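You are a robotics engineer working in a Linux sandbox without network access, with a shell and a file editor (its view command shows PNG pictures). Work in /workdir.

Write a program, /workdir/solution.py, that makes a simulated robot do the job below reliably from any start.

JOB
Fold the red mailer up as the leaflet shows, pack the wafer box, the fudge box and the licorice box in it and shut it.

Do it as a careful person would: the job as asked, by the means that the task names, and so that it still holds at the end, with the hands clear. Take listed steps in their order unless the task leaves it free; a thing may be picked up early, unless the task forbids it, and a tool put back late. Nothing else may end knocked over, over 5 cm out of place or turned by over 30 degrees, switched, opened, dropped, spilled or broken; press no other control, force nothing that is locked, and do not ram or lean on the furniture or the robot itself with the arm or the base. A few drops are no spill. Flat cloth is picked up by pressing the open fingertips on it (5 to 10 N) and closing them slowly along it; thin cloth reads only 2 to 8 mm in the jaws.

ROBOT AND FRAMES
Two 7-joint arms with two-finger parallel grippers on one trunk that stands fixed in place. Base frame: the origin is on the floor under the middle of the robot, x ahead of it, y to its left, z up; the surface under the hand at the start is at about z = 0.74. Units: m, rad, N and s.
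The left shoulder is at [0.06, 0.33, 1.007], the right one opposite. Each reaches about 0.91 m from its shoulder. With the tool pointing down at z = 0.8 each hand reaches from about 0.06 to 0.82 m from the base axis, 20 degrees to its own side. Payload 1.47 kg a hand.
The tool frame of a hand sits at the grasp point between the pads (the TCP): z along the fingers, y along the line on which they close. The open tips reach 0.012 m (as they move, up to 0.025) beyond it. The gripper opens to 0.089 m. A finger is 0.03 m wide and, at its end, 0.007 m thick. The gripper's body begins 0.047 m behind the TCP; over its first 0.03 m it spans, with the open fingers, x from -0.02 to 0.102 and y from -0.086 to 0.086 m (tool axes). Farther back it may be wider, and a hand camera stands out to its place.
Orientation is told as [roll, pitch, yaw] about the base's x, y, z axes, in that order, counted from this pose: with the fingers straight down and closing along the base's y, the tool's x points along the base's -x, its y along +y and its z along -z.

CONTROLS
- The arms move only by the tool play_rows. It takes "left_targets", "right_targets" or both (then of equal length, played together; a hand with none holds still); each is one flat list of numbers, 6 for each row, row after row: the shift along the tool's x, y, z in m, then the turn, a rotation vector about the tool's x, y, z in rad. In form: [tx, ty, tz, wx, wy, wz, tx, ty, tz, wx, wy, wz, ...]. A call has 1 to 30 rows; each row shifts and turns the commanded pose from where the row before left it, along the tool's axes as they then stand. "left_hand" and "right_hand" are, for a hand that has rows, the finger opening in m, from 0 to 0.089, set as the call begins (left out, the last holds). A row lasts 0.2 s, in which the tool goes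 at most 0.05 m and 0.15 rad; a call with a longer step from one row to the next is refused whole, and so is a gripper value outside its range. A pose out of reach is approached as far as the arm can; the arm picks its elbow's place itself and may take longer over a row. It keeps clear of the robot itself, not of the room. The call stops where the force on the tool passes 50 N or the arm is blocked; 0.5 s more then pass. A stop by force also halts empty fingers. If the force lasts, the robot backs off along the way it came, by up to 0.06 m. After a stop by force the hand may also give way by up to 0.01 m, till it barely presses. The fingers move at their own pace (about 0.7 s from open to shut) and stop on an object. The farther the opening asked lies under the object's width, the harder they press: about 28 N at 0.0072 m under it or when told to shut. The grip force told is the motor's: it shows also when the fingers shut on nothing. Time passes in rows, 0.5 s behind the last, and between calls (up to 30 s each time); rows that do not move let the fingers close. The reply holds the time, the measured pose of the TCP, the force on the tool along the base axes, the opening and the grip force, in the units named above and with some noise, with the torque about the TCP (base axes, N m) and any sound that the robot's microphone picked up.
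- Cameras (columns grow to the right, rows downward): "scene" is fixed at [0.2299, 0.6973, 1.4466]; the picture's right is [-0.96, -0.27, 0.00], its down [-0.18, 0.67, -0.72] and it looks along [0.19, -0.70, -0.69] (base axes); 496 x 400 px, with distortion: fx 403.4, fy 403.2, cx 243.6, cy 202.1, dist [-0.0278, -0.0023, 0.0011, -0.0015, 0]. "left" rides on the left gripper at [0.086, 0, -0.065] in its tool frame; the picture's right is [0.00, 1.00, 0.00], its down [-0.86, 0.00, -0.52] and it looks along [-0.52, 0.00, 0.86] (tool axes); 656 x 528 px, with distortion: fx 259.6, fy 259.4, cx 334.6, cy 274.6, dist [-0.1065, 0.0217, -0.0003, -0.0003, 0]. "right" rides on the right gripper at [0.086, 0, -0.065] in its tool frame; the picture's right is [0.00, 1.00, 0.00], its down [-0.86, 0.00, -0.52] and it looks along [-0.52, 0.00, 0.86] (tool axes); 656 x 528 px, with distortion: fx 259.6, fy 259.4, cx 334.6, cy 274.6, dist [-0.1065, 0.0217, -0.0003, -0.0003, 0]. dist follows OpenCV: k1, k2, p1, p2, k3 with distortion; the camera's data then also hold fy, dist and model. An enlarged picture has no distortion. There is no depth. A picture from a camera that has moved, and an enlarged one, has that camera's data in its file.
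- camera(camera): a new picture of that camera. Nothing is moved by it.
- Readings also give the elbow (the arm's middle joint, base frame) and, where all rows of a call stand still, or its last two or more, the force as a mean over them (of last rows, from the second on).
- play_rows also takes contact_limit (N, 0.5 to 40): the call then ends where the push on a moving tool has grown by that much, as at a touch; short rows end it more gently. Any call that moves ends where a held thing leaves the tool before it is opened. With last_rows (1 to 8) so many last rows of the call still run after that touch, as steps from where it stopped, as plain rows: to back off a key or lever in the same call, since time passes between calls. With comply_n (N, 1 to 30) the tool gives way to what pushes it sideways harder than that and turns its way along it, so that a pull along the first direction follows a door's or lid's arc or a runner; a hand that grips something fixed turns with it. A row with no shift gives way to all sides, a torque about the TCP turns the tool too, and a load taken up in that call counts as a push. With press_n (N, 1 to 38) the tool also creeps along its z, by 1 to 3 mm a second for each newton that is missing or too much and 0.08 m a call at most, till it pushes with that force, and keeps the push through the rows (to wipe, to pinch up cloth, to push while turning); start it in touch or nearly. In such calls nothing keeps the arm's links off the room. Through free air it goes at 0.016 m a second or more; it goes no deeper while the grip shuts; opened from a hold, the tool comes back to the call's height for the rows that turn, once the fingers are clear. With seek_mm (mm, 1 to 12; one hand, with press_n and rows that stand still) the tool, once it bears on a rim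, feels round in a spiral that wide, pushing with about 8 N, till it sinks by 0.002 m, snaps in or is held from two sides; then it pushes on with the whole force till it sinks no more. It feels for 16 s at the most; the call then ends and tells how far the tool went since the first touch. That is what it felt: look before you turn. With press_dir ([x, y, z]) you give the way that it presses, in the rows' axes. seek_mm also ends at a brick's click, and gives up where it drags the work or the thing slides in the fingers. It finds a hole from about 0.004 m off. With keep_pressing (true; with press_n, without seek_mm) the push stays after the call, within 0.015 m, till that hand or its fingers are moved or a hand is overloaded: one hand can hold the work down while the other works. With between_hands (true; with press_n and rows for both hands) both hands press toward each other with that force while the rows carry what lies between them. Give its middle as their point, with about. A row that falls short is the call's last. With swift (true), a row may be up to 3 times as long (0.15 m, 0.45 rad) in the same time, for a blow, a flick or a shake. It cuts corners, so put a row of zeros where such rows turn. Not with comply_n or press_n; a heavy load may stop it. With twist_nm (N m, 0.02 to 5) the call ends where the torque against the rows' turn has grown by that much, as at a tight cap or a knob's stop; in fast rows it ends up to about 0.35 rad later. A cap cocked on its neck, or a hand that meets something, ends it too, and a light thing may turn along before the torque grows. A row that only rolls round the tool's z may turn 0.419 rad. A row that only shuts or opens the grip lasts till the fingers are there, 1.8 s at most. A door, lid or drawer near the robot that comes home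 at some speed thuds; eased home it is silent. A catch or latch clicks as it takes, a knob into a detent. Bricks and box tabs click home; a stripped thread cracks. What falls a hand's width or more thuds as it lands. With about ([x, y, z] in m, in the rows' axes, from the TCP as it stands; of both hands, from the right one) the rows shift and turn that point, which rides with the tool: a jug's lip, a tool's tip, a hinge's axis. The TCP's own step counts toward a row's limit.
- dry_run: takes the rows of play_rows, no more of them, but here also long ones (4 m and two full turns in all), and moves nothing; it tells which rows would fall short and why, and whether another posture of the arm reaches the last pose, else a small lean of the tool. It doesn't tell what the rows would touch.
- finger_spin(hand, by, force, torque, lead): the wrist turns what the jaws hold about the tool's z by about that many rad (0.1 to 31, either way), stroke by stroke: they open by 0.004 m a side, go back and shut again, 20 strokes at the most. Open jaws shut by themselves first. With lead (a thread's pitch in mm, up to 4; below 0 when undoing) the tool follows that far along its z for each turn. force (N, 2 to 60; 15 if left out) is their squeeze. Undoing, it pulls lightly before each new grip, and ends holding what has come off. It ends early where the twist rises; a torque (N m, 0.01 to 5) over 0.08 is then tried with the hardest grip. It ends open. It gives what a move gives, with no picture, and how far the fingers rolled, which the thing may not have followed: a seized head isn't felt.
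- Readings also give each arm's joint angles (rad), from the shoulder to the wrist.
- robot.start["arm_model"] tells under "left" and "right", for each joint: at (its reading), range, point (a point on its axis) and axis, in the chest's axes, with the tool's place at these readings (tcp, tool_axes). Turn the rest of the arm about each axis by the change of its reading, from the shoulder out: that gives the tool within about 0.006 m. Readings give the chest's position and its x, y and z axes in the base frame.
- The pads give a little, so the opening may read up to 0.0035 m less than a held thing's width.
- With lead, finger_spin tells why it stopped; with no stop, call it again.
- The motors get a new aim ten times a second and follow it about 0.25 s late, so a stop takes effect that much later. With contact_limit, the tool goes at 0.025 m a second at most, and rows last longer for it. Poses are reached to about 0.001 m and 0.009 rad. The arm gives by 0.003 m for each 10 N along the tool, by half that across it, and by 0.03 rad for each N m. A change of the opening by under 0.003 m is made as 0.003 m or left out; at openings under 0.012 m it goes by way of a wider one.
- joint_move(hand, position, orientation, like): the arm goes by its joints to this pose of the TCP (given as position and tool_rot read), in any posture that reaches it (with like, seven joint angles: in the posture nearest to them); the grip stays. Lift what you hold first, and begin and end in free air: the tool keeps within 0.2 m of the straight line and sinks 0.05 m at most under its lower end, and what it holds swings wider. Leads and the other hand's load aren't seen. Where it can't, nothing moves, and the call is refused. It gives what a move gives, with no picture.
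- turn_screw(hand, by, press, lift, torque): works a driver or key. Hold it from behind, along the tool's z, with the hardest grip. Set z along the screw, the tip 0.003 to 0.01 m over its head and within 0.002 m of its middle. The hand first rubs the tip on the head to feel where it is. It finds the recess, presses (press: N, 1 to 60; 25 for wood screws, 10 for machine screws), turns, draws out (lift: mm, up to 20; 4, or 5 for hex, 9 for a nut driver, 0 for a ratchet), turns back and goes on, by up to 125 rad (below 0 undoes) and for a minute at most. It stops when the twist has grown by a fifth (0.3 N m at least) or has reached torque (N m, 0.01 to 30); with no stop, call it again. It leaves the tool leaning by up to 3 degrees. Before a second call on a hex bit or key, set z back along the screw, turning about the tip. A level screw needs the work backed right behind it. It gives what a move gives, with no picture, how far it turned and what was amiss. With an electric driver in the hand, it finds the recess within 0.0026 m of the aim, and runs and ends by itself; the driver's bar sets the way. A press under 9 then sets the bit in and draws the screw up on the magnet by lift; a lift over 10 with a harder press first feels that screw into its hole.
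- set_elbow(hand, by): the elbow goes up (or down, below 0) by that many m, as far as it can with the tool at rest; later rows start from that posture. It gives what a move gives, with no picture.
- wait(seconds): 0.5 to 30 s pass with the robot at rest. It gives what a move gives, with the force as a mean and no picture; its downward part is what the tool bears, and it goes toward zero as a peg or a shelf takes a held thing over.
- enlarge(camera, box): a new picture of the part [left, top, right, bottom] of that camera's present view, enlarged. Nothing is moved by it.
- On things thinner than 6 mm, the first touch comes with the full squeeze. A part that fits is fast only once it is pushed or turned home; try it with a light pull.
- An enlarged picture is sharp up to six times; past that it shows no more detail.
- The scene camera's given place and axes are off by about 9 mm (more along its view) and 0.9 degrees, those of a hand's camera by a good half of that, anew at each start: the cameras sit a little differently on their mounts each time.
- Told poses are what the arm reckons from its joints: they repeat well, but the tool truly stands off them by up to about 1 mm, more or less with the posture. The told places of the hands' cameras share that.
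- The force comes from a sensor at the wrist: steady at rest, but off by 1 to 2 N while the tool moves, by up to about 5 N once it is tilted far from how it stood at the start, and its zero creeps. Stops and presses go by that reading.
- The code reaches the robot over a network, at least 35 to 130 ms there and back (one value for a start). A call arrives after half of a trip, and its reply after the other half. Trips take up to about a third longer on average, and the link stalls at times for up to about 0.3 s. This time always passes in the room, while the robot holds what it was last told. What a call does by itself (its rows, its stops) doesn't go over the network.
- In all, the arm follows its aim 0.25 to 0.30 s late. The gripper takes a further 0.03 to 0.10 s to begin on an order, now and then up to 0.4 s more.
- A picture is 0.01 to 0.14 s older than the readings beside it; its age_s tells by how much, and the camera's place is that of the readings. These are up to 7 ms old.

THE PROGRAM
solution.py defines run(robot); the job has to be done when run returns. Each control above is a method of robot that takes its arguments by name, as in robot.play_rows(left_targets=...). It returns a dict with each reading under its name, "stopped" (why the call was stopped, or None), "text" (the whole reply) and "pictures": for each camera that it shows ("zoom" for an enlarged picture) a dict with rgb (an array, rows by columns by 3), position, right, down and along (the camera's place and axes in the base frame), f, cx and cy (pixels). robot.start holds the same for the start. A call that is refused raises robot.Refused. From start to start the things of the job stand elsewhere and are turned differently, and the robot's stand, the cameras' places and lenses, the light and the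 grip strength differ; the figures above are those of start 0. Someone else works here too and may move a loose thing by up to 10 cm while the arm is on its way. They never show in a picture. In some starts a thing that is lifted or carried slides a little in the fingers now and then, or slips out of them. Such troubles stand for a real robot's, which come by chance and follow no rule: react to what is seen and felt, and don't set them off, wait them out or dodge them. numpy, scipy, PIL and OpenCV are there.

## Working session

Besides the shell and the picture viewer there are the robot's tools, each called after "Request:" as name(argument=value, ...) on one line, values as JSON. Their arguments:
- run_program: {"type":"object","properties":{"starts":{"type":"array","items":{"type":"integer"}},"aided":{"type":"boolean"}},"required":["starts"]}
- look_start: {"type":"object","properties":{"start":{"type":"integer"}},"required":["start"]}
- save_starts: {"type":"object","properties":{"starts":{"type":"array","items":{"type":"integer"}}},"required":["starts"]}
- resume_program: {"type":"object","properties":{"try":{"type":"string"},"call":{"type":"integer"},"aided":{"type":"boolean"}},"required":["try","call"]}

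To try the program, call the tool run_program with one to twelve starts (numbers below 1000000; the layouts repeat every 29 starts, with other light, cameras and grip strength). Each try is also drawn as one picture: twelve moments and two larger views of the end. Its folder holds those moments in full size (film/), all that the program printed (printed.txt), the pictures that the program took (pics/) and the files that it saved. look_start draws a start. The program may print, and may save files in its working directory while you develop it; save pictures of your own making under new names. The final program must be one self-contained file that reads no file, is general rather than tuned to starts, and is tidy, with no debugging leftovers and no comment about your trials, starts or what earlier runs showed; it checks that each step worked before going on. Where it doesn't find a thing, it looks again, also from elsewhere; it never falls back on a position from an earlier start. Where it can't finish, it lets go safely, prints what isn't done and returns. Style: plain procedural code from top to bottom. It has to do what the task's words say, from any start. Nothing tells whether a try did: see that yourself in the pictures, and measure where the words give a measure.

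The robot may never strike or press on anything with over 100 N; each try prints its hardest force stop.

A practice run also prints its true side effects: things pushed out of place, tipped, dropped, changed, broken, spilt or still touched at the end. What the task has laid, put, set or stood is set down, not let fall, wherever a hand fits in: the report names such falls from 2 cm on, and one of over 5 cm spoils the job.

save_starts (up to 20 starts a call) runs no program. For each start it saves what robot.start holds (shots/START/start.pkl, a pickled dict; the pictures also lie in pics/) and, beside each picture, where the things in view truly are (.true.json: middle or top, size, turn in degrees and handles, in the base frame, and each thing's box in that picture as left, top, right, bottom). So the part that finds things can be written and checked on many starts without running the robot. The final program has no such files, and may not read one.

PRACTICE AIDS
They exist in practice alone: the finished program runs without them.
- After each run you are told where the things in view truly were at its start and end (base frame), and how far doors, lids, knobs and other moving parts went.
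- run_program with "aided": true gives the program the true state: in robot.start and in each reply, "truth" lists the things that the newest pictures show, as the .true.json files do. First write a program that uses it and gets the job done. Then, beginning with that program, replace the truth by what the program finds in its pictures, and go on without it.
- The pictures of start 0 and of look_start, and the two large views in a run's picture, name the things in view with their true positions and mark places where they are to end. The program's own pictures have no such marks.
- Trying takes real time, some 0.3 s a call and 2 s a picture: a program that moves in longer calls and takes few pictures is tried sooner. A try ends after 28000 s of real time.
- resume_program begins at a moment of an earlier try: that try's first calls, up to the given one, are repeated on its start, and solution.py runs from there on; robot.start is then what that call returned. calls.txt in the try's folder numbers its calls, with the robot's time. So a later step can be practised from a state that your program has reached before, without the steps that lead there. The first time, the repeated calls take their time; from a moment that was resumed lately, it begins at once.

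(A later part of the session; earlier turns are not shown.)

```bash
cd /workdir; ls; wc -l lib.py e1.py geo.py vis.py; cat lib.py
```

```text
__pycache__
e1.py
geo.py
kin.py
lib.py
lib0.py
mont.py
pics
runs
shots
solution.py
start0
tmp
vis.py
  220 lib.py
   46 e1.py
   89 geo.py
   30 vis.py
  385 total
import numpy as np, cv2, json, pickle, time
from scipy.spatial.transform import Rotation as Rot
from PIL import Image
np.set_printoptions(precision=3, suppress=True, linewidth=200)
R0 = np.diag([-1.0, 1.0, -1.0])
TIP=24.2; ZT=0.740
def rot_of(rpy): return Rot.from_euler('xyz', rpy).as_matrix() @ R0
def rpy_of(R): return Rot.from_matrix(R @ R0.T).as_euler('xyz')
def rv(v): return Rot.from_rotvec(v).as_matrix()
def rvec(R): return Rot.from_matrix(R).as_rotvec()
S={}
def init(robot):
    S['robot']=robot; S['st']=robot.start
    if 'left_position' not in S['st']: S['st']=robot.wait(seconds=0.5)
    for h in ('left','right'): S[h]=meas(h)
def meas(h): return np.array(S['st'][h+'_position']), rot_of(S['st'][h+'_tool_rot'])
def rows_for(pose, poses):
    p,R=pose; out=[]
    for q,Q in poses:
        out+=list(R.T@(q-p))+list(rvec(R.T@Q)); p,R=q,Q
    return [float(x) for x in out]
def interp(a,b,n):
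    w=rvec(a[1].T@b[1])
    return [(a[0]+(b[0]-a[0])*(i+1)/n, a[1]@rv(w*(i+1)/n)) for i in range(n)]
def extra(r):
    return [l for l in r['text'].split('\n') if not l.startswith(('stops so far','t: ','left_','right_','chest ','left joints allow','right joints allow'))]
def move(h,poses,step=30,turn=0.12,grip=None,**opts):
    fine=[]; cur=S[h]
    for nxt in poses:
        n=int(max(1,np.ceil(np.linalg.norm(nxt[0]-cur[0])*1000/step),np.ceil(np.linalg.norm(rvec(cur[1].T@nxt[1]))/turn)))
        fine+=interp(cur,nxt,n); cur=nxt
    while fine:
        part=fine[:30]; kw=dict(opts); kw[h+'_targets']=rows_for(S[h],part)
        if grip is not None: kw[h+'_hand']=grip/1000
        r=S['robot'].play_rows(**kw); S['st']=r; S[h]=part[-1]
        e=extra(r)
        if e and not (r['stopped'] and 'as much as was asked' in r['stopped'] and len(e)==1): print('TEXT',' / '.join(e)[:400])
        if r['stopped'] or 'press_n' in opts: S[h]=meas(h)
        elif np.linalg.norm(meas(h)[0]-S[h][0])>0.015 or 'out of reach' in r['text']: raise RuntimeError('SHORT %s %s %s'%(h,(meas(h)[0]-S[h][0])*1000,r[h+'_joint angles']))
        if r['stopped'] and 'left the tool' in r['stopped']:
            k=int(np.argmin([np.linalg.norm(q-S[h][0])+0.2*np.linalg.norm(rvec(Q.T@S[h][1])) for q,Q in part]))
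            fine=interp(S[h],fine[k],2)+fine[k+1:]; continue
        if r['stopped']: break
        fine=fine[30:]
    return r
def wait(s=0.5):
    S['st']=S['robot'].wait(seconds=s); return S['st']
def hold(h,n=20,rows=8,tilt=0.35,**kw):
    e=np.array([0.06,0.33 if h=='left' else -0.33,0])-S[h][0]*[1,1,0]; e=tilt*e/np.linalg.norm(e)+[0,0,-1]; e/=np.linalg.norm(e)
    r=S['robot'].play_rows(**{h+'_targets':[0.]*6*rows},press_n=n,keep_pressing=True,press_dir=[float(x) for x in S[h][1].T@e],**kw); S['st']=r; S[h]=meas(h)
    if extra(r): print('HOLD',extra(r))
# ---- kinematics (zero pose of the arms)
def chain(h):
    s=1 if h=='right' else -1; y=-0.33*s
    pts=np.array([[.06,y,1.007],[.06,y,1.007],[.06,y,1.3],[.1125,y,1.3],[.035,y,1.6425],[.035,y,1.6425],[-.041,y,1.7395]])
    ax=np.array([[0,0,s],[0,1,0]]*3+[[0,0,s]],float)
    return pts,ax,np.array([-.041,y,1.8893]),np.diag([-1.,-1,1])
def fk(h,q):
    pts,ax,tcp,Rt=chain(h); R=np.eye(3); t=np.zeros(3); P=[];A=[]
    for i in range(7):
        P.append(R@pts[i]+t); A.append(R@ax[i]); Q=rv(ax[i]*q[i]); t=t+R@(pts[i]-Q@pts[i]); R=R@Q
    return np.array(P),np.array(A),R@tcp+t,R@Rt
def ik(h,p,R,q3=0.0):
    s=1 if h=='right' else -1; w=p-R[:,2]*0.247
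    q=np.array([s*np.arctan2(w[1]+0.33*s,w[0]-0.06),0.2,q3,2.1,0,0.9,0]); free=[0,1,3,4,5,6]
    Q=fk(h,q)[3]; d=Q.T@R; q[6]=s*np.arctan2(d[1,0]-d[0,1],d[0,0]+d[1,1])
    for k in range(80):
        P,A,t,Q=fk(h,q); e=np.r_[p-t,0.3*rvec(R@Q.T)]
        if np.linalg.norm(e)<1e-4: break
        J=np.vstack([np.cross(A,t-P).T,0.3*A.T])[:,free]
        dq=J.T@np.linalg.solve(J@J.T+4e-4*np.eye(6),e); q[free]+=dq*min(1,0.3/np.abs(dq).max())
    q[6]=(q[6]+np.pi)%(2*np.pi)-np.pi
    return q,np.linalg.norm(e)
def jump(h,pose,q3=0.0):
    q,e=ik(h,*pose,q3)
    r=S['robot'].joint_move(hand=h,position=[float(x) for x in pose[0]],orientation=[float(x) for x in rpy_of(pose[1])],like=[float(x) for x in np.clip(q,-3.0,3.0)]); S['st']=r; S[h]=meas(h)
    if extra(r) or np.abs(q-r[h+'_joint angles']).max()>0.3: print('JUMP',h,q,r[h+'_joint angles'],extra(r))
# ---- mailer frame, mm
def ori(yaw,lean_u=0,lean_v=0):
    return rv(np.radians([-lean_v,lean_u,0.]))@rv([0,0,np.radians(yaw)])@R0
def tip(u,v,z,O,t=(0,0,TIP)):
    R=S['M']@O
    return (S['o']+(S['M']@np.array([u,v,z])-R@np.array(t))/1000,R)
def tip_now(h,t=(0,0,TIP)):
    p,R=meas(h); return S['M'].T@((p-S['o'])*1000+R@np.array(t))
def force(h): return S['M'].T@np.array(S['st'][h+'_ft_force'])
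def shift(h,du=0,dv=0,dz=0): return (S[h][0]+S['M']@np.array([du,dv,dz])/1000,S[h][1])
# ---- truth aids
def truth(r=None):
    return {t['name'].replace('red mailer ',''):t for t in (r or S['st']).get('truth',[])}
SHORTN=lambda k:k.replace('left ','L').replace('right ','R').replace(' wall','').replace('wall ','').replace(' ','')
def angles(r=None): return {SHORTN(k):t['now'] for k,t in truth(r).items() if 'now' in t}
def snap(cam='scene'):
    r=S['robot'].camera(camera=cam); S['pic']=r; S['st']['truth']=r.get('truth',[]); return r
def frame_from_truth():
    T=truth(); m=T['red mailer']; c=np.array(m['centre']); a=np.radians(m['yaw']+90); num=0; den=0
    R=rv([0,0,a])
    for k,(u,v) in {'front wall':(-51.5,0),'back wall':(51.5,0),'left outer wall':(0,93.4),'right outer wall':(0,-93.4)}.items():
        if k in T:
            d=R.T@(np.array(T[k]['pivot'])-c)*1000; num+=u*d[1]-v*d[0]; den+=u*u+v*v
    a+=num/(den+12000)
    S['o']=np.array([c[0],c[1],ZT]); S['M']=rv([0,0,a]); print('frame',S['o'],round(np.degrees(a),1))
def rep(tag,h,t=(0,0,TIP)):
    A=angles(); m=truth().get('red mailer')
    mm=(S['M'].T@(np.array(m['centre'])-S['o'])*1000).round(0) if m else None
    print(tag,tip_now(h,t).round(1),'FL',force('left').round(1),'FR',force('right').round(1),' '.join('%s=%g'%(k,v) for k,v in sorted(A.items()) if abs(v)>0.9),mm,m and (m['yaw'],m['tilt']))

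NX=(15.4,0,24.2); NXm=(-15.4,0,24.2)
def tl(g): return (0,0,float(np.interp(g,[0,20,50,65,89],[24.2,25.2,22.8,19.7,12])))
def place_hold(h,u,v,O,g,n):
    move(h,[tip(u,v,60,O,tl(g)),tip(u,v,16,O,tl(g))],grip=g)
    move(h,[tip(u,v,-2,O,tl(g))],step=2,contact_limit=4)
    hold(h,n)
def lead(O,d): return (15.4*np.sign(O[:,0]@np.array(d,float)),0,TIP)
def lean_x(yaw,lean):
    """top of the hand leans toward its camera's side"""
    a=np.radians(yaw); return ori(yaw,-lean*np.cos(a),-lean*np.sin(a))
def at(H,d,r,z,O,N):
    return tip(H[0]+d[0]*r,H[1]+d[1]*r,z,O,N)
def radial(h,H,d,N):
    p=tip_now(h,N); return (p[:2]-H)@d,p[2]
def first_lift(h,H,d,L,yaw,n=9,top=35):
    H=np.array(H,float); d=np.array(d,float); O=ori(yaw,-d[0],-d[1]); N=lead(O,[-d[0],-d[1],0])
    move(h,[at(H,d,L+7,60,O,N),at(H,d,L+7,10,O,N)],grip=0)
    move(h,[at(H,d,L+7,-4,O,N)],step=2,contact_limit=2)
    z0=tip_now(h,N)[2]
    move(h,[at(H,d,L+7,z0+0.8,O,N)]); f0=force(h)
    move(h,[at(H,d,L-8,z0+0.8,O,N)],step=1,contact_limit=3)
    r0=radial(h,H,d,N)[0]; r=r0-n/2; z=z0+0.3+0.15*n*(S['M'][:2,:2]@-d)@toward(h)*-1
    for k in range(6):
        move(h,[at(H,d,r,z,O,N)]); f=force(h)-f0; fr=f[:2]@d; rr,zz=radial(h,H,d,N)
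        print('  pre',round(r0,1),round(r,1),round(z-z0,1),f.round(1),round(rr,1),round(zz-z0,1))
        if fr>n-1.5 and f[2]<2 and zz<z0+0.5: break
        r-=np.clip((n-fr)/1.5,-2,4); z+=(f[2]-0.5)/2 if f[2]>1 else z0-0.2-zz
    over=rr-r
    move(h,[at(H,d,rr*np.cos(a)-over,z+rr*np.sin(a),O,N) for a in np.radians(np.linspace(0,top,7)[1:])])
    rep('lifted',h,N)
    move(h,[at(H,d,L+10,z0+L*np.sin(np.radians(top)),O,N)]); rep('released',h,N)
    return z0,O,N
def corner_at(th,L,depth):
    a=np.radians(th); rc=L if th<90 else L-depth
    r=rc*np.cos(a)+1.5*np.sin(a); z=1.5+rc*np.sin(a)-1.5*np.cos(a)
    return r,(z-depth if th<90 else z)
def swing(h,H,d,L,O,N,a0,a1,z0,depth=15):
    H=np.array(H,float); d=np.array(d,float); P=[]
    d0=min(depth,corner_at(a0,L,0)[1]-z0-1)
    for b in np.linspace(a0,a1,int(abs(a1-a0)/6)+2):
        dep=np.interp(b,[45,75],[d0,depth]) if a0<45 else depth
        r,z=corner_at(b,L,dep)
        P.append(at(H,d,r-np.interp(b,[20,70],[4,1.5]),z,O,N))
    r,z=corner_at(a0,L,d0 if a0<45 else depth)
    move(h,[at(H,d,r+8,max(z,tip_now(h,N)[2]),O,N),at(H,d,r+8,z,O,N)]+P)

def toward(h):
    e=np.array([0.06,0.33 if h=='left' else -0.33])-S[h][0][:2]; return e/np.linalg.norm(e)

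def locate():
    snap('scene'); frame_from_truth()
def unhold(h,dz=80):
    move(h,[shift(h,dz=dz)])
def first_lift(h,H,d,L,yaw,n=9,top=33):
    H=np.array(H,float); d=np.array(d,float); O=ori(yaw,-d[0],-d[1]); N=lead(O,[-d[0],-d[1],0])
    move(h,[at(H,d,L+7,60,O,N),at(H,d,L+7,10,O,N)],grip=0)
    move(h,[at(H,d,L+7,-4,O,N)],step=2,contact_limit=2)
    z0=tip_now(h,N)[2]
    move(h,[at(H,d,L+7,z0+0.6,O,N)]); f0=force(h)
    move(h,[at(H,d,L-8,z0+0.6,O,N)],step=1,contact_limit=3)
    r0=radial(h,H,d,N)[0]; S[h]=at(H,d,r0,z0+0.6,O,N)
    e=[float(x) for x in O.T@np.array([-d[0],-d[1],0])]
    move(h,[S[h]]*5+[at(H,d,r0*np.cos(a),z0+0.6+r0*np.sin(a),O,N) for a in np.radians(np.linspace(0,top,16)[1:])],press_n=n,press_dir=e)
    print('r0 %.1f z0 %.1f'%(r0,z0),f0.round(1)); rep('lifted',h,N)
    move(h,[at(H,d,L+10,z0+L*np.sin(np.radians(top)),O,N)]); rep('released',h,N)
    return z0,O,N
def first_lift(h,H,d,L,yaw,n=10,top=33):
    H=np.array(H,float); d=np.array(d,float); O=ori(yaw,-d[0],-d[1]); N=lead(O,[-d[0],-d[1],0])
    move(h,[at(H,d,L+6,60,O,N),at(H,d,L+6,10,O,N)],grip=0)
    move(h,[at(H,d,L+6,-4,O,N)],step=2,contact_limit=2)
    z0=tip_now(h,N)[2]
    e=np.array([-d[0],-d[1],-0.12]); e=[float(x) for x in O.T@e/np.linalg.norm(e)]
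    move(h,[at(H,d,L+6,z0-0.8,O,N)]+[at(H,d,L+3,z0-0.8,O,N)]*10,press_n=n,press_dir=e)
    r0,z=radial(h,H,d,N); print('r0 %.1f z0 %.1f z %.1f'%(r0,z0,z),force(h).round(1)); S[h]=at(H,d,r0,z0-1,O,N)
    e=[float(x) for x in O.T@np.array([-d[0],-d[1],0])]
    move(h,[at(H,d,L*np.cos(a)+r0-L,z0+L*np.sin(a),O,N) for a in np.radians(np.linspace(0,top,16))],press_n=n,press_dir=e)
    rep('lifted',h,N)
    move(h,[at(H,d,L+16,z0+L*np.sin(np.radians(top)),O,N)]); S[h]=meas(h); rep('released',h,N)
    return z0,O,N
def first_lift(h,H,d,L,yaw,n=10,top=33,dz=-0.7):
    H=np.array(H,float); d=np.array(d,float); O=ori(yaw,-d[0],-d[1]); N=lead(O,[-d[0],-d[1],0])
    move(h,[at(H,d,L+6,40,O,N),at(H,d,L+6,8,O,N)],grip=0)
    move(h,[at(H,d,L+6,-6,O,N)],step=2,contact_limit=2)
    z0=tip_now(h,N)[2]
    move(h,[at(H,d,L+6,z0+0.8,O,N)])
    move(h,[at(H,d,L-8,z0+0.8,O,N)],step=1,contact_limit=3)
    r0,z1=radial(h,H,d,N); move(h,[at(H,d,r0,z0+dz,O,N)]); z2=radial(h,H,d,N)[1]; f2=force(h)
    e=[float(x) for x in O.T@np.array([-d[0],-d[1],0])]
    move(h,[S[h]]*5+[at(H,d,L*np.cos(a)+r0-L,z0+dz+L*np.sin(a),O,N) for a in np.radians(np.linspace(0,top,int(top/2)+1)[1:])],press_n=n,press_dir=e)
    print('r0 %.1f z0 %.1f z1 %.1f z2 %.1f'%(r0,z0,z1-z0,z2-z0),f2.round(1),end=' '); rep('lifted',h,N); ok=force(h)[:2]@d>3
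    move(h,[shift(h,10*d[0],10*d[1],3),at(H,d,L+16,z0+L*np.sin(np.radians(top))+3,O,N)]); S[h]=meas(h)
    return z0,O,N,ok
def first_lift(h,H,d,L,yaw,n=10,top=33,dz=-0.5,rows=16):
    H=np.array(H,float); d=np.array(d,float); O=ori(yaw,-d[0],-d[1]); N=lead(O,[-d[0],-d[1],0])
    move(h,[at(H,d,L+6,40,O,N),at(H,d,L+6,8,O,N)],grip=0)
    move(h,[at(H,d,L+6,-6,O,N)],step=2,contact_limit=2)
    z0=tip_now(h,N)[2]
    move(h,[at(H,d,L+6,z0+0.8,O,N)])
    move(h,[at(H,d,L-8,z0+0.8,O,N)],step=1,contact_limit=3)
    r0,z1=radial(h,H,d,N); move(h,[at(H,d,r0,z0+dz,O,N)]); z2=radial(h,H,d,N)[1]; f2=force(h)
    e=[float(x) for x in O.T@np.array([-d[0],-d[1],0])]
    move(h,[S[h]]*5+[at(H,d,L*np.cos(a)+r0-L,z0+dz+L*np.sin(a),O,N) for a in np.radians(np.linspace(0,1,rows+1)[1:]**1.3*top)],press_n=n,press_dir=e)
    print('r0 %.1f z0 %.1f z1 %.1f z2 %.1f'%(r0,z0,z1-z0,z2-z0),f2.round(1),end=' '); rep('lifted',h,N); ok=force(h)[:2]@d>3
    move(h,[shift(h,10*d[0],10*d[1],0),at(H,d,L+16,z0+L*np.sin(np.radians(top)),O,N)]); S[h]=meas(h); rep('released',h,N)
    return z0,O,N,ok
def endpos():
    A=angles(); a=np.radians(np.cumsum([A.get('back',0),A.get('lid',0),A.get('tuckflap',0)]))
    L=np.array([63.1,100,55.6]); return 51.5+L@np.cos(a),1.5+L@np.sin(a),a[-1]
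def place_hold(h,u,v,O,n=26,z=3,top=50):
    c=np.array([[x,y,TIP] for x in(-15.4,15.4) for y in(-4.7,4.7)]); low=-((c-[0,0,TIP])@O.T)[:,2].min()
    move(h,[tip(u,v,z+low+top,O),tip(u,v,z+low+6,O)],grip=0)
    move(h,[tip(u,v,z+low-6,O)],step=2,contact_limit=4)
    hold(h,n)
```

```bash
cd /workdir; cat e1.py; cat geo.py; cat vis.py; cat mont.py
```

```text
def sweep(v,H,O,N,z0,angs,inter,log=True):
    ue,ze,_=endpos(); print(ue,ze)
    move('left',[tip(ue+10,v,z0+max(1.5,ze-20),O,N)])
    move('left',[tip(ue-15,v,z0+max(1.5,ze-20),O,N)],step=1,contact_limit=1.5); rep('touch2','left',N)
    u0=tip_now('left',N)[0]; r=np.hypot(u0-H,ze); a0=np.degrees(np.arctan2(ze,u0-H))
    back=[]
    for th in angs:
        P=[]
        for b in np.linspace(a0,th,6)[1:]:
            rr=r-np.interp(b,*inter); dz=np.interp(b,[0,30,60,90,140],[min(20,ze-z0-1.5)]*2+[20,20,0])
            P.append(tip(H+rr*np.cos(np.radians(b)),v,rr*np.sin(np.radians(b))-dz,O,N))
        move('left',P,step=12); a0=th; back=P[::-1]+back
        if th in (148,): snap('scene')
        rep('th%d'%th,'left',N)
    return back
def run(robot):
    init(robot); locate()
    O=ori(0,-1,0); N=lead(O,(-1,0,0)); jump('left',tip(100,100,200,O,N))
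    Oh=ori(0,0,-35); jump('right',tip(-72,-120,120,Oh))
    place_hold('right',-75,-20,Oh); move('left',[tip(270,0,100,O,N)],grip=0); locate()
    z0,O,N,ok=first_lift('left',(114.6,-10),(1,0),155.6,0,n=12,top=40,rows=24)
    if not ok: return
    snap('left')
    back=sweep(-10,-51.5,O,N,z0,(8,15,25,35,45,54),([0,8,15,30,45],[2,5,9,13,14]))
    move('left',back[:-10]); move('left',[shift('left',du=25),tip(285,0,150,O,N),tip(200,150,150,O,N)]); snap('scene'); rep('released','left',N)
    unhold('right',60); move('right',[shift('right',dv=-100,dz=40)])
    Oh=ori(180,10,-35); jump('right',tip(10,-100,120,Oh))
    place_hold('right',15,-25,Oh,26)
    O=ori(180,1,0); N=lead(O,(1,0,0)); jump('left',tip(-130,80,120,O,N)); locate()
    if angles()['front']<5: return
    H=np.array((-51.5,45)); d=(-1,0)
    swing('left',H,d,63,O,N,angles()['front'],90,z0)
    P=[]
    for b in np.linspace(90,140,10)[1:]:
        Ob=ori(180,-(b-90)*0.5,0); P.append(at(H,d,*corner_at(b,63,15),Ob,N))
    move('left',P); rep('front',"left",N); wait(15)
    move('left',P[::-1]+[at(H,d,25,52,O,N),at(H,d,30,120,O,N),tip(-80,200,140,O,N)]); rep('front rest',"left",N); print(S['st']['left_joint angles'])
    O=ori(0,-1,0); N=lead(O,(-1,0,0))
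    jump('left',tip(150,200,150,O,N)); move('left',[tip(285,0,100,O,N)],grip=0); locate()
    sweep(-10,51.5,O,N,z0,(8,15,30,50,70),([0,15,30,45],[2,5,7,7]))
    move('left',[shift('left',du=30),shift('left',du=100,dz=30)]); rep('released','left',N)
    unhold('right',60); Oh=ori(180,0,-30)
    move('right',[tip(0,-190,80,Oh)]); place_hold('right',0,-190,Oh,26); locate()
    sweep(-30,51.5,O,N,z0,(50,70,90,115,135,148),([0,45,90,140],[2,4,4,25]))
    wait(15); print(S['st']['left_joint angles'])
    move('left',[shift('left',dz=60),shift('left',du=100,dz=150)]); snap('scene'); rep('released','left',N)
import numpy as np, cv2
from scipy.spatial.transform import Rotation as Rot
def rv(v): return Rot.from_rotvec(v).as_matrix()
R0=np.diag([-1.,1,-1])
def ori(yaw,lean_u=0,lean_v=0):
    return rv(np.radians([-lean_v,lean_u,0.]))@rv([0,0,np.radians(yaw)])@R0
def sym(p): return p+[(u,-v) for u,v in p[::-1]]
PAN={'base':(None,None,None,[(-51.5,-93.4),(51.5,-93.4),(51.5,93.4),(-51.5,93.4)]),
 'front':('base',(-51.5,0),(0,1),sym([(-51.5,89.9),(-114,89.9)])),
 'back':('base',(51.5,0),(0,-1),sym([(51.5,89.9),(114.6,89.9)])),
 'lid':('back',(114.6,0),(0,-1),sym([(114.6,82.1),(214.5,82.1)])),
 'tuck':('lid',(214.5,0),(0,-1),sym([(214.5,77),(252,77),(264,71),(270,57)]))}
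for n,s in (('L',1),('R',-1)):
    m=lambda p:[(u,s*v) for u,v in p]
    ear=[(54.5,89.9),(54.5,132),(58,135),(97,135),(110,112),(112,89.9)]
    PAN['bear'+n]=('back',(0,s*89.9),(s,0),m(ear))
    PAN['fear'+n]=('front',(0,s*89.9),(s,0),m([(-u,v) for u,v in ear]))
    PAN['wing'+n]=('lid',(0,s*82.1),(s,0),m([(117,82.1),(124,100),(140,119),(165,137),(192,137),(211,82.1)]))
    PAN['outer'+n]=('base',(0,s*93.4),(s,0),m([(-53,93.4),(53,93.4),(53,156.4),(-53,156.4)]))
    PAN['top'+n]=('outer'+n,(0,s*156.4),(s,0),m([(-50,156.4),(50,156.4),(50,163.2),(-50,163.2)]))
    PAN['inner'+n]=('top'+n,(0,s*163.2),(s,0),m([(-49.5,163.2),(49.5,163.2),(46,224),(-46,224)]))
def frames(A):
    F={'base':(np.eye(3),np.array([0,0,1.5]))}
    for k,(par,piv,ax,_) in PAN.items():
        if par is None: continue
        R,t=F[par]; Q=rv(np.radians(A.get(k,0))*np.array([*ax,0.])); p=np.array([*piv,0.])
        F[k]=(R@Q,t+R@(p-Q@p))
    return F
def boxpts(x,y,z,st=3.):
    g=[np.linspace(a,b,max(2,int(abs(b-a)/st)+1)) for a,b in (x,y,z)]
    P=np.stack(np.meshgrid(*g,indexing='ij'),-1); m=np.zeros(P.shape[:3],bool)
    m[[0,-1]]=True; m[:,[0,-1]]=True; m[:,:,[0,-1]]=True
    return P[m]
def seg(a,b,hx,r):
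    n=int(np.linalg.norm(np.subtract(a,b))/3)+2
    return np.vstack([boxpts((-hx,hx),(-r,r),(-r,r),5)+[0,*(np.array(a)+(np.subtract(b,a))*t)] for t in np.linspace(0,1,n)])
def tiplen(g): return np.interp(g,[0,20,50,65,89],[24.2,25.0,22.8,19.7,12])
def gripper(g=0):
    T=tiplen(g); parts={}
    el=np.array([np.interp(g,[0,45,89],[50,70,86]),np.interp(g,[0,45,89],[-36,-49,-66])])
    pad=np.vstack([boxpts((-15.4,15.4),(g/2,g/2+6),(T-38,T),2),boxpts((-9,9),(g/2+6,g/2+13),(T-38,T-9),2)])
    link=np.vstack([seg((g/2+10,T-44),(g/2+29,T-60),13,5),seg((g/2+29,T-60),el+[-5,-4],7,4),seg((g/2+9,T-44),(g/4+15,-50),14,5)])
    parts['pad']=np.vstack([pad,pad*[1,-1,1]]); parts['link']=np.vstack([link,link*[1,-1,1]])
    b=[]
    for z in np.arange(-45,-290,-4.):
        hx=np.interp(z,[-150,-45],[37,24]); hy=np.interp(z,[-150,-100,-45],[40,50,51])
        t=np.linspace(0,2*np.pi,60); e=0.5 if z>-150 else 1
        b.append(np.c_[hx*np.sign(np.cos(t))*abs(np.cos(t))**e,hy*np.sign(np.sin(t))*abs(np.sin(t))**e,z+0*t])
    b.append(boxpts((-20,20),(-46,46),(-46,-45),5))
    parts['body']=np.vstack(b); parts['block']=boxpts((-57,-33),(-15,15),(-116,-80),4)
    c=boxpts((-13,13),(-15,15),(-13,13),4)@rv([0,-0.545,0]).T+[89.5,0,-80.5]
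    st=np.array([[35+45*t,y,-122+30*t+dz] for t in np.linspace(0,1,14) for y in(-6,6) for dz in (-5,5)])
    parts['cam']=np.vstack([c,st])
    return parts
_G={}
def hand(p,O,g=0,t=None):
    if g not in _G: _G[g]=gripper(g)
    t=np.array([0,0,tiplen(g)]) if t is None else np.array(t)
    return {k:(P-t)@O.T+p for k,P in _G[g].items()}
def pdist(P,poly):
    poly=np.array(poly,float); a=poly; b=np.roll(poly,-1,0); d=b-a
    w=P[:,None,:2]-a; t=np.clip((w*d).sum(-1)/(d*d).sum(-1),0,1)
    e=np.linalg.norm(w-t[...,None]*d,axis=-1).min(1); cr=d[:,0]*w[...,1]-d[:,1]*w[...,0]
    e[(cr>=0).all(1)|(cr<=0).all(1)]=0
    return np.hypot(e,np.maximum(abs(P[:,2])-1.5,0))
def clear(H,A,lim=15):
    F=frames(A); out={}
    for k,(R,t) in F.items():
        for n,P in H.items():
            d=pdist((P-t)@R,PAN[k][3]).min()
            if d<lim: out[n+'-'+k]=round(float(d),1)
    for n,P in H.items():
        if P[:,2].min()<lim: out[n+'-table']=round(float(P[:,2].min()),1)
    return out
def gap(H1,H2):
    from scipy.spatial import cKDTree
    return round(float(cKDTree(np.vstack(list(H1.values()))).query(np.vstack(list(H2.values())))[0].min()),1)
def draw(hands,A,s=1.3):
    F=frames(A); ims=[]
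    for ex,ey,o in (([0,-1,0],[0,0,-1],(260,270)),([1,0,0],[0,0,-1],(220,270))):
        im=np.full((int(290*s),int(520*s),3),255,np.uint8); M=np.array([ex,ey]).T
        for H,c in zip(hands,((0,0,200),(0,140,0))):
            for x,y in ((np.vstack(list(H.values()))@M+o)*s).astype(int):
                if 0<=x<im.shape[1] and 0<=y<im.shape[0]: im[y,x]=c
        for k,(R,t) in F.items():
            P=np.c_[np.array(PAN[k][3]),np.zeros(len(PAN[k][3]))]@R.T+t
            cv2.polylines(im,[((P@M+o)*s).astype(np.int32)],True,(220,0,0),1)
        ims.append(im)
    return np.hstack(ims)
import numpy as np, cv2, json
from PIL import Image
def load(f):
    c=json.load(open(f.replace('.png','.json')))
    c={k:(np.array(v) if isinstance(v,list) else v) for k,v in c.items()}
    c['rgb']=np.array(Image.open(f).convert('RGB')); return c
def project(pic,P):
    d=np.asarray(P,float)-pic['position']
    z=d@pic['along']; x=d@pic['right']/z; y=d@pic['down']/z
    if pic.get('dist') is not None:
        k1,k2,p1,p2,k3=pic['dist']; r2=x*x+y*y; g=1+k1*r2+k2*r2*r2+k3*r2**3
        x,y=x*g+2*p1*x*y+p2*(r2+2*x*x), y*g+p1*(r2+2*y*y)+2*p2*x*y
    return np.stack([x*pic['f']+pic['cx'], y*pic.get('fy',pic['f'])+pic['cy']],-1)
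def rectify(pic,o,ex,ey,xr,yr,res):
    xs=np.arange(xr[0],xr[1],res); ys=np.arange(yr[0],yr[1],res)
    P=o+xs[None,:,None]*ex+ys[:,None,None]*ey
    uv=project(pic,P).astype(np.float32)
    return cv2.remap(pic['rgb'],uv[...,0],uv[...,1],cv2.INTER_CUBIC)
def grid(im,xr,yr,res,step):
    im=im.copy(); ov=im.copy()
    for x in np.arange(np.ceil(xr[0]/step)*step,xr[1],step):
        i=int(round((x-xr[0])/res)); cv2.line(ov,(i,0),(i,im.shape[0]),(0,255,255),1)
    for y in np.arange(np.ceil(yr[0]/step)*step,yr[1],step):
        j=int(round((y-yr[0])/res)); cv2.line(ov,(0,j),(im.shape[1],j),(0,255,255),1)
    im=cv2.addWeighted(im,0.75,ov,0.25,0)
    for x in np.arange(np.ceil(xr[0]/step)*step,xr[1],step):
        cv2.putText(im,'%d'%round(x*1000),(int((x-xr[0])/res)-8,10),0,0.33,(0,255,255),1)
    for y in np.arange(np.ceil(yr[0]/step)*step,yr[1],step):
        cv2.putText(im,'%d'%round(y*1000),(0,int((y-yr[0])/res)+3),0,0.33,(0,255,255),1)
    return im
import sys, numpy as np
from PIL import Image, ImageDraw
# usage: mont.py out cols scale files...
out,cols,sc=sys.argv[1],int(sys.argv[2]),float(sys.argv[3]); fs=sys.argv[4:]
ims=[Image.open(f).convert('RGB') for f in fs]
w=int(max(i.width for i in ims)*sc); h=int(max(i.height for i in ims)*sc)
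rows=(len(ims)+cols-1)//cols
M=Image.new('RGB',(w*cols,h*rows))
for k,(im,f) in enumerate(zip(ims,fs)):
    s=min(w/im.width,h/im.height); im=im.resize((int(im.width*s),int(im.height*s)),Image.LANCZOS)
    ImageDraw.Draw(im).text((3,3),f.split('/')[-1],fill=(0,255,255))
    M.paste(im,((k%cols)*w,(k//cols)*h))
M.save(out)
```

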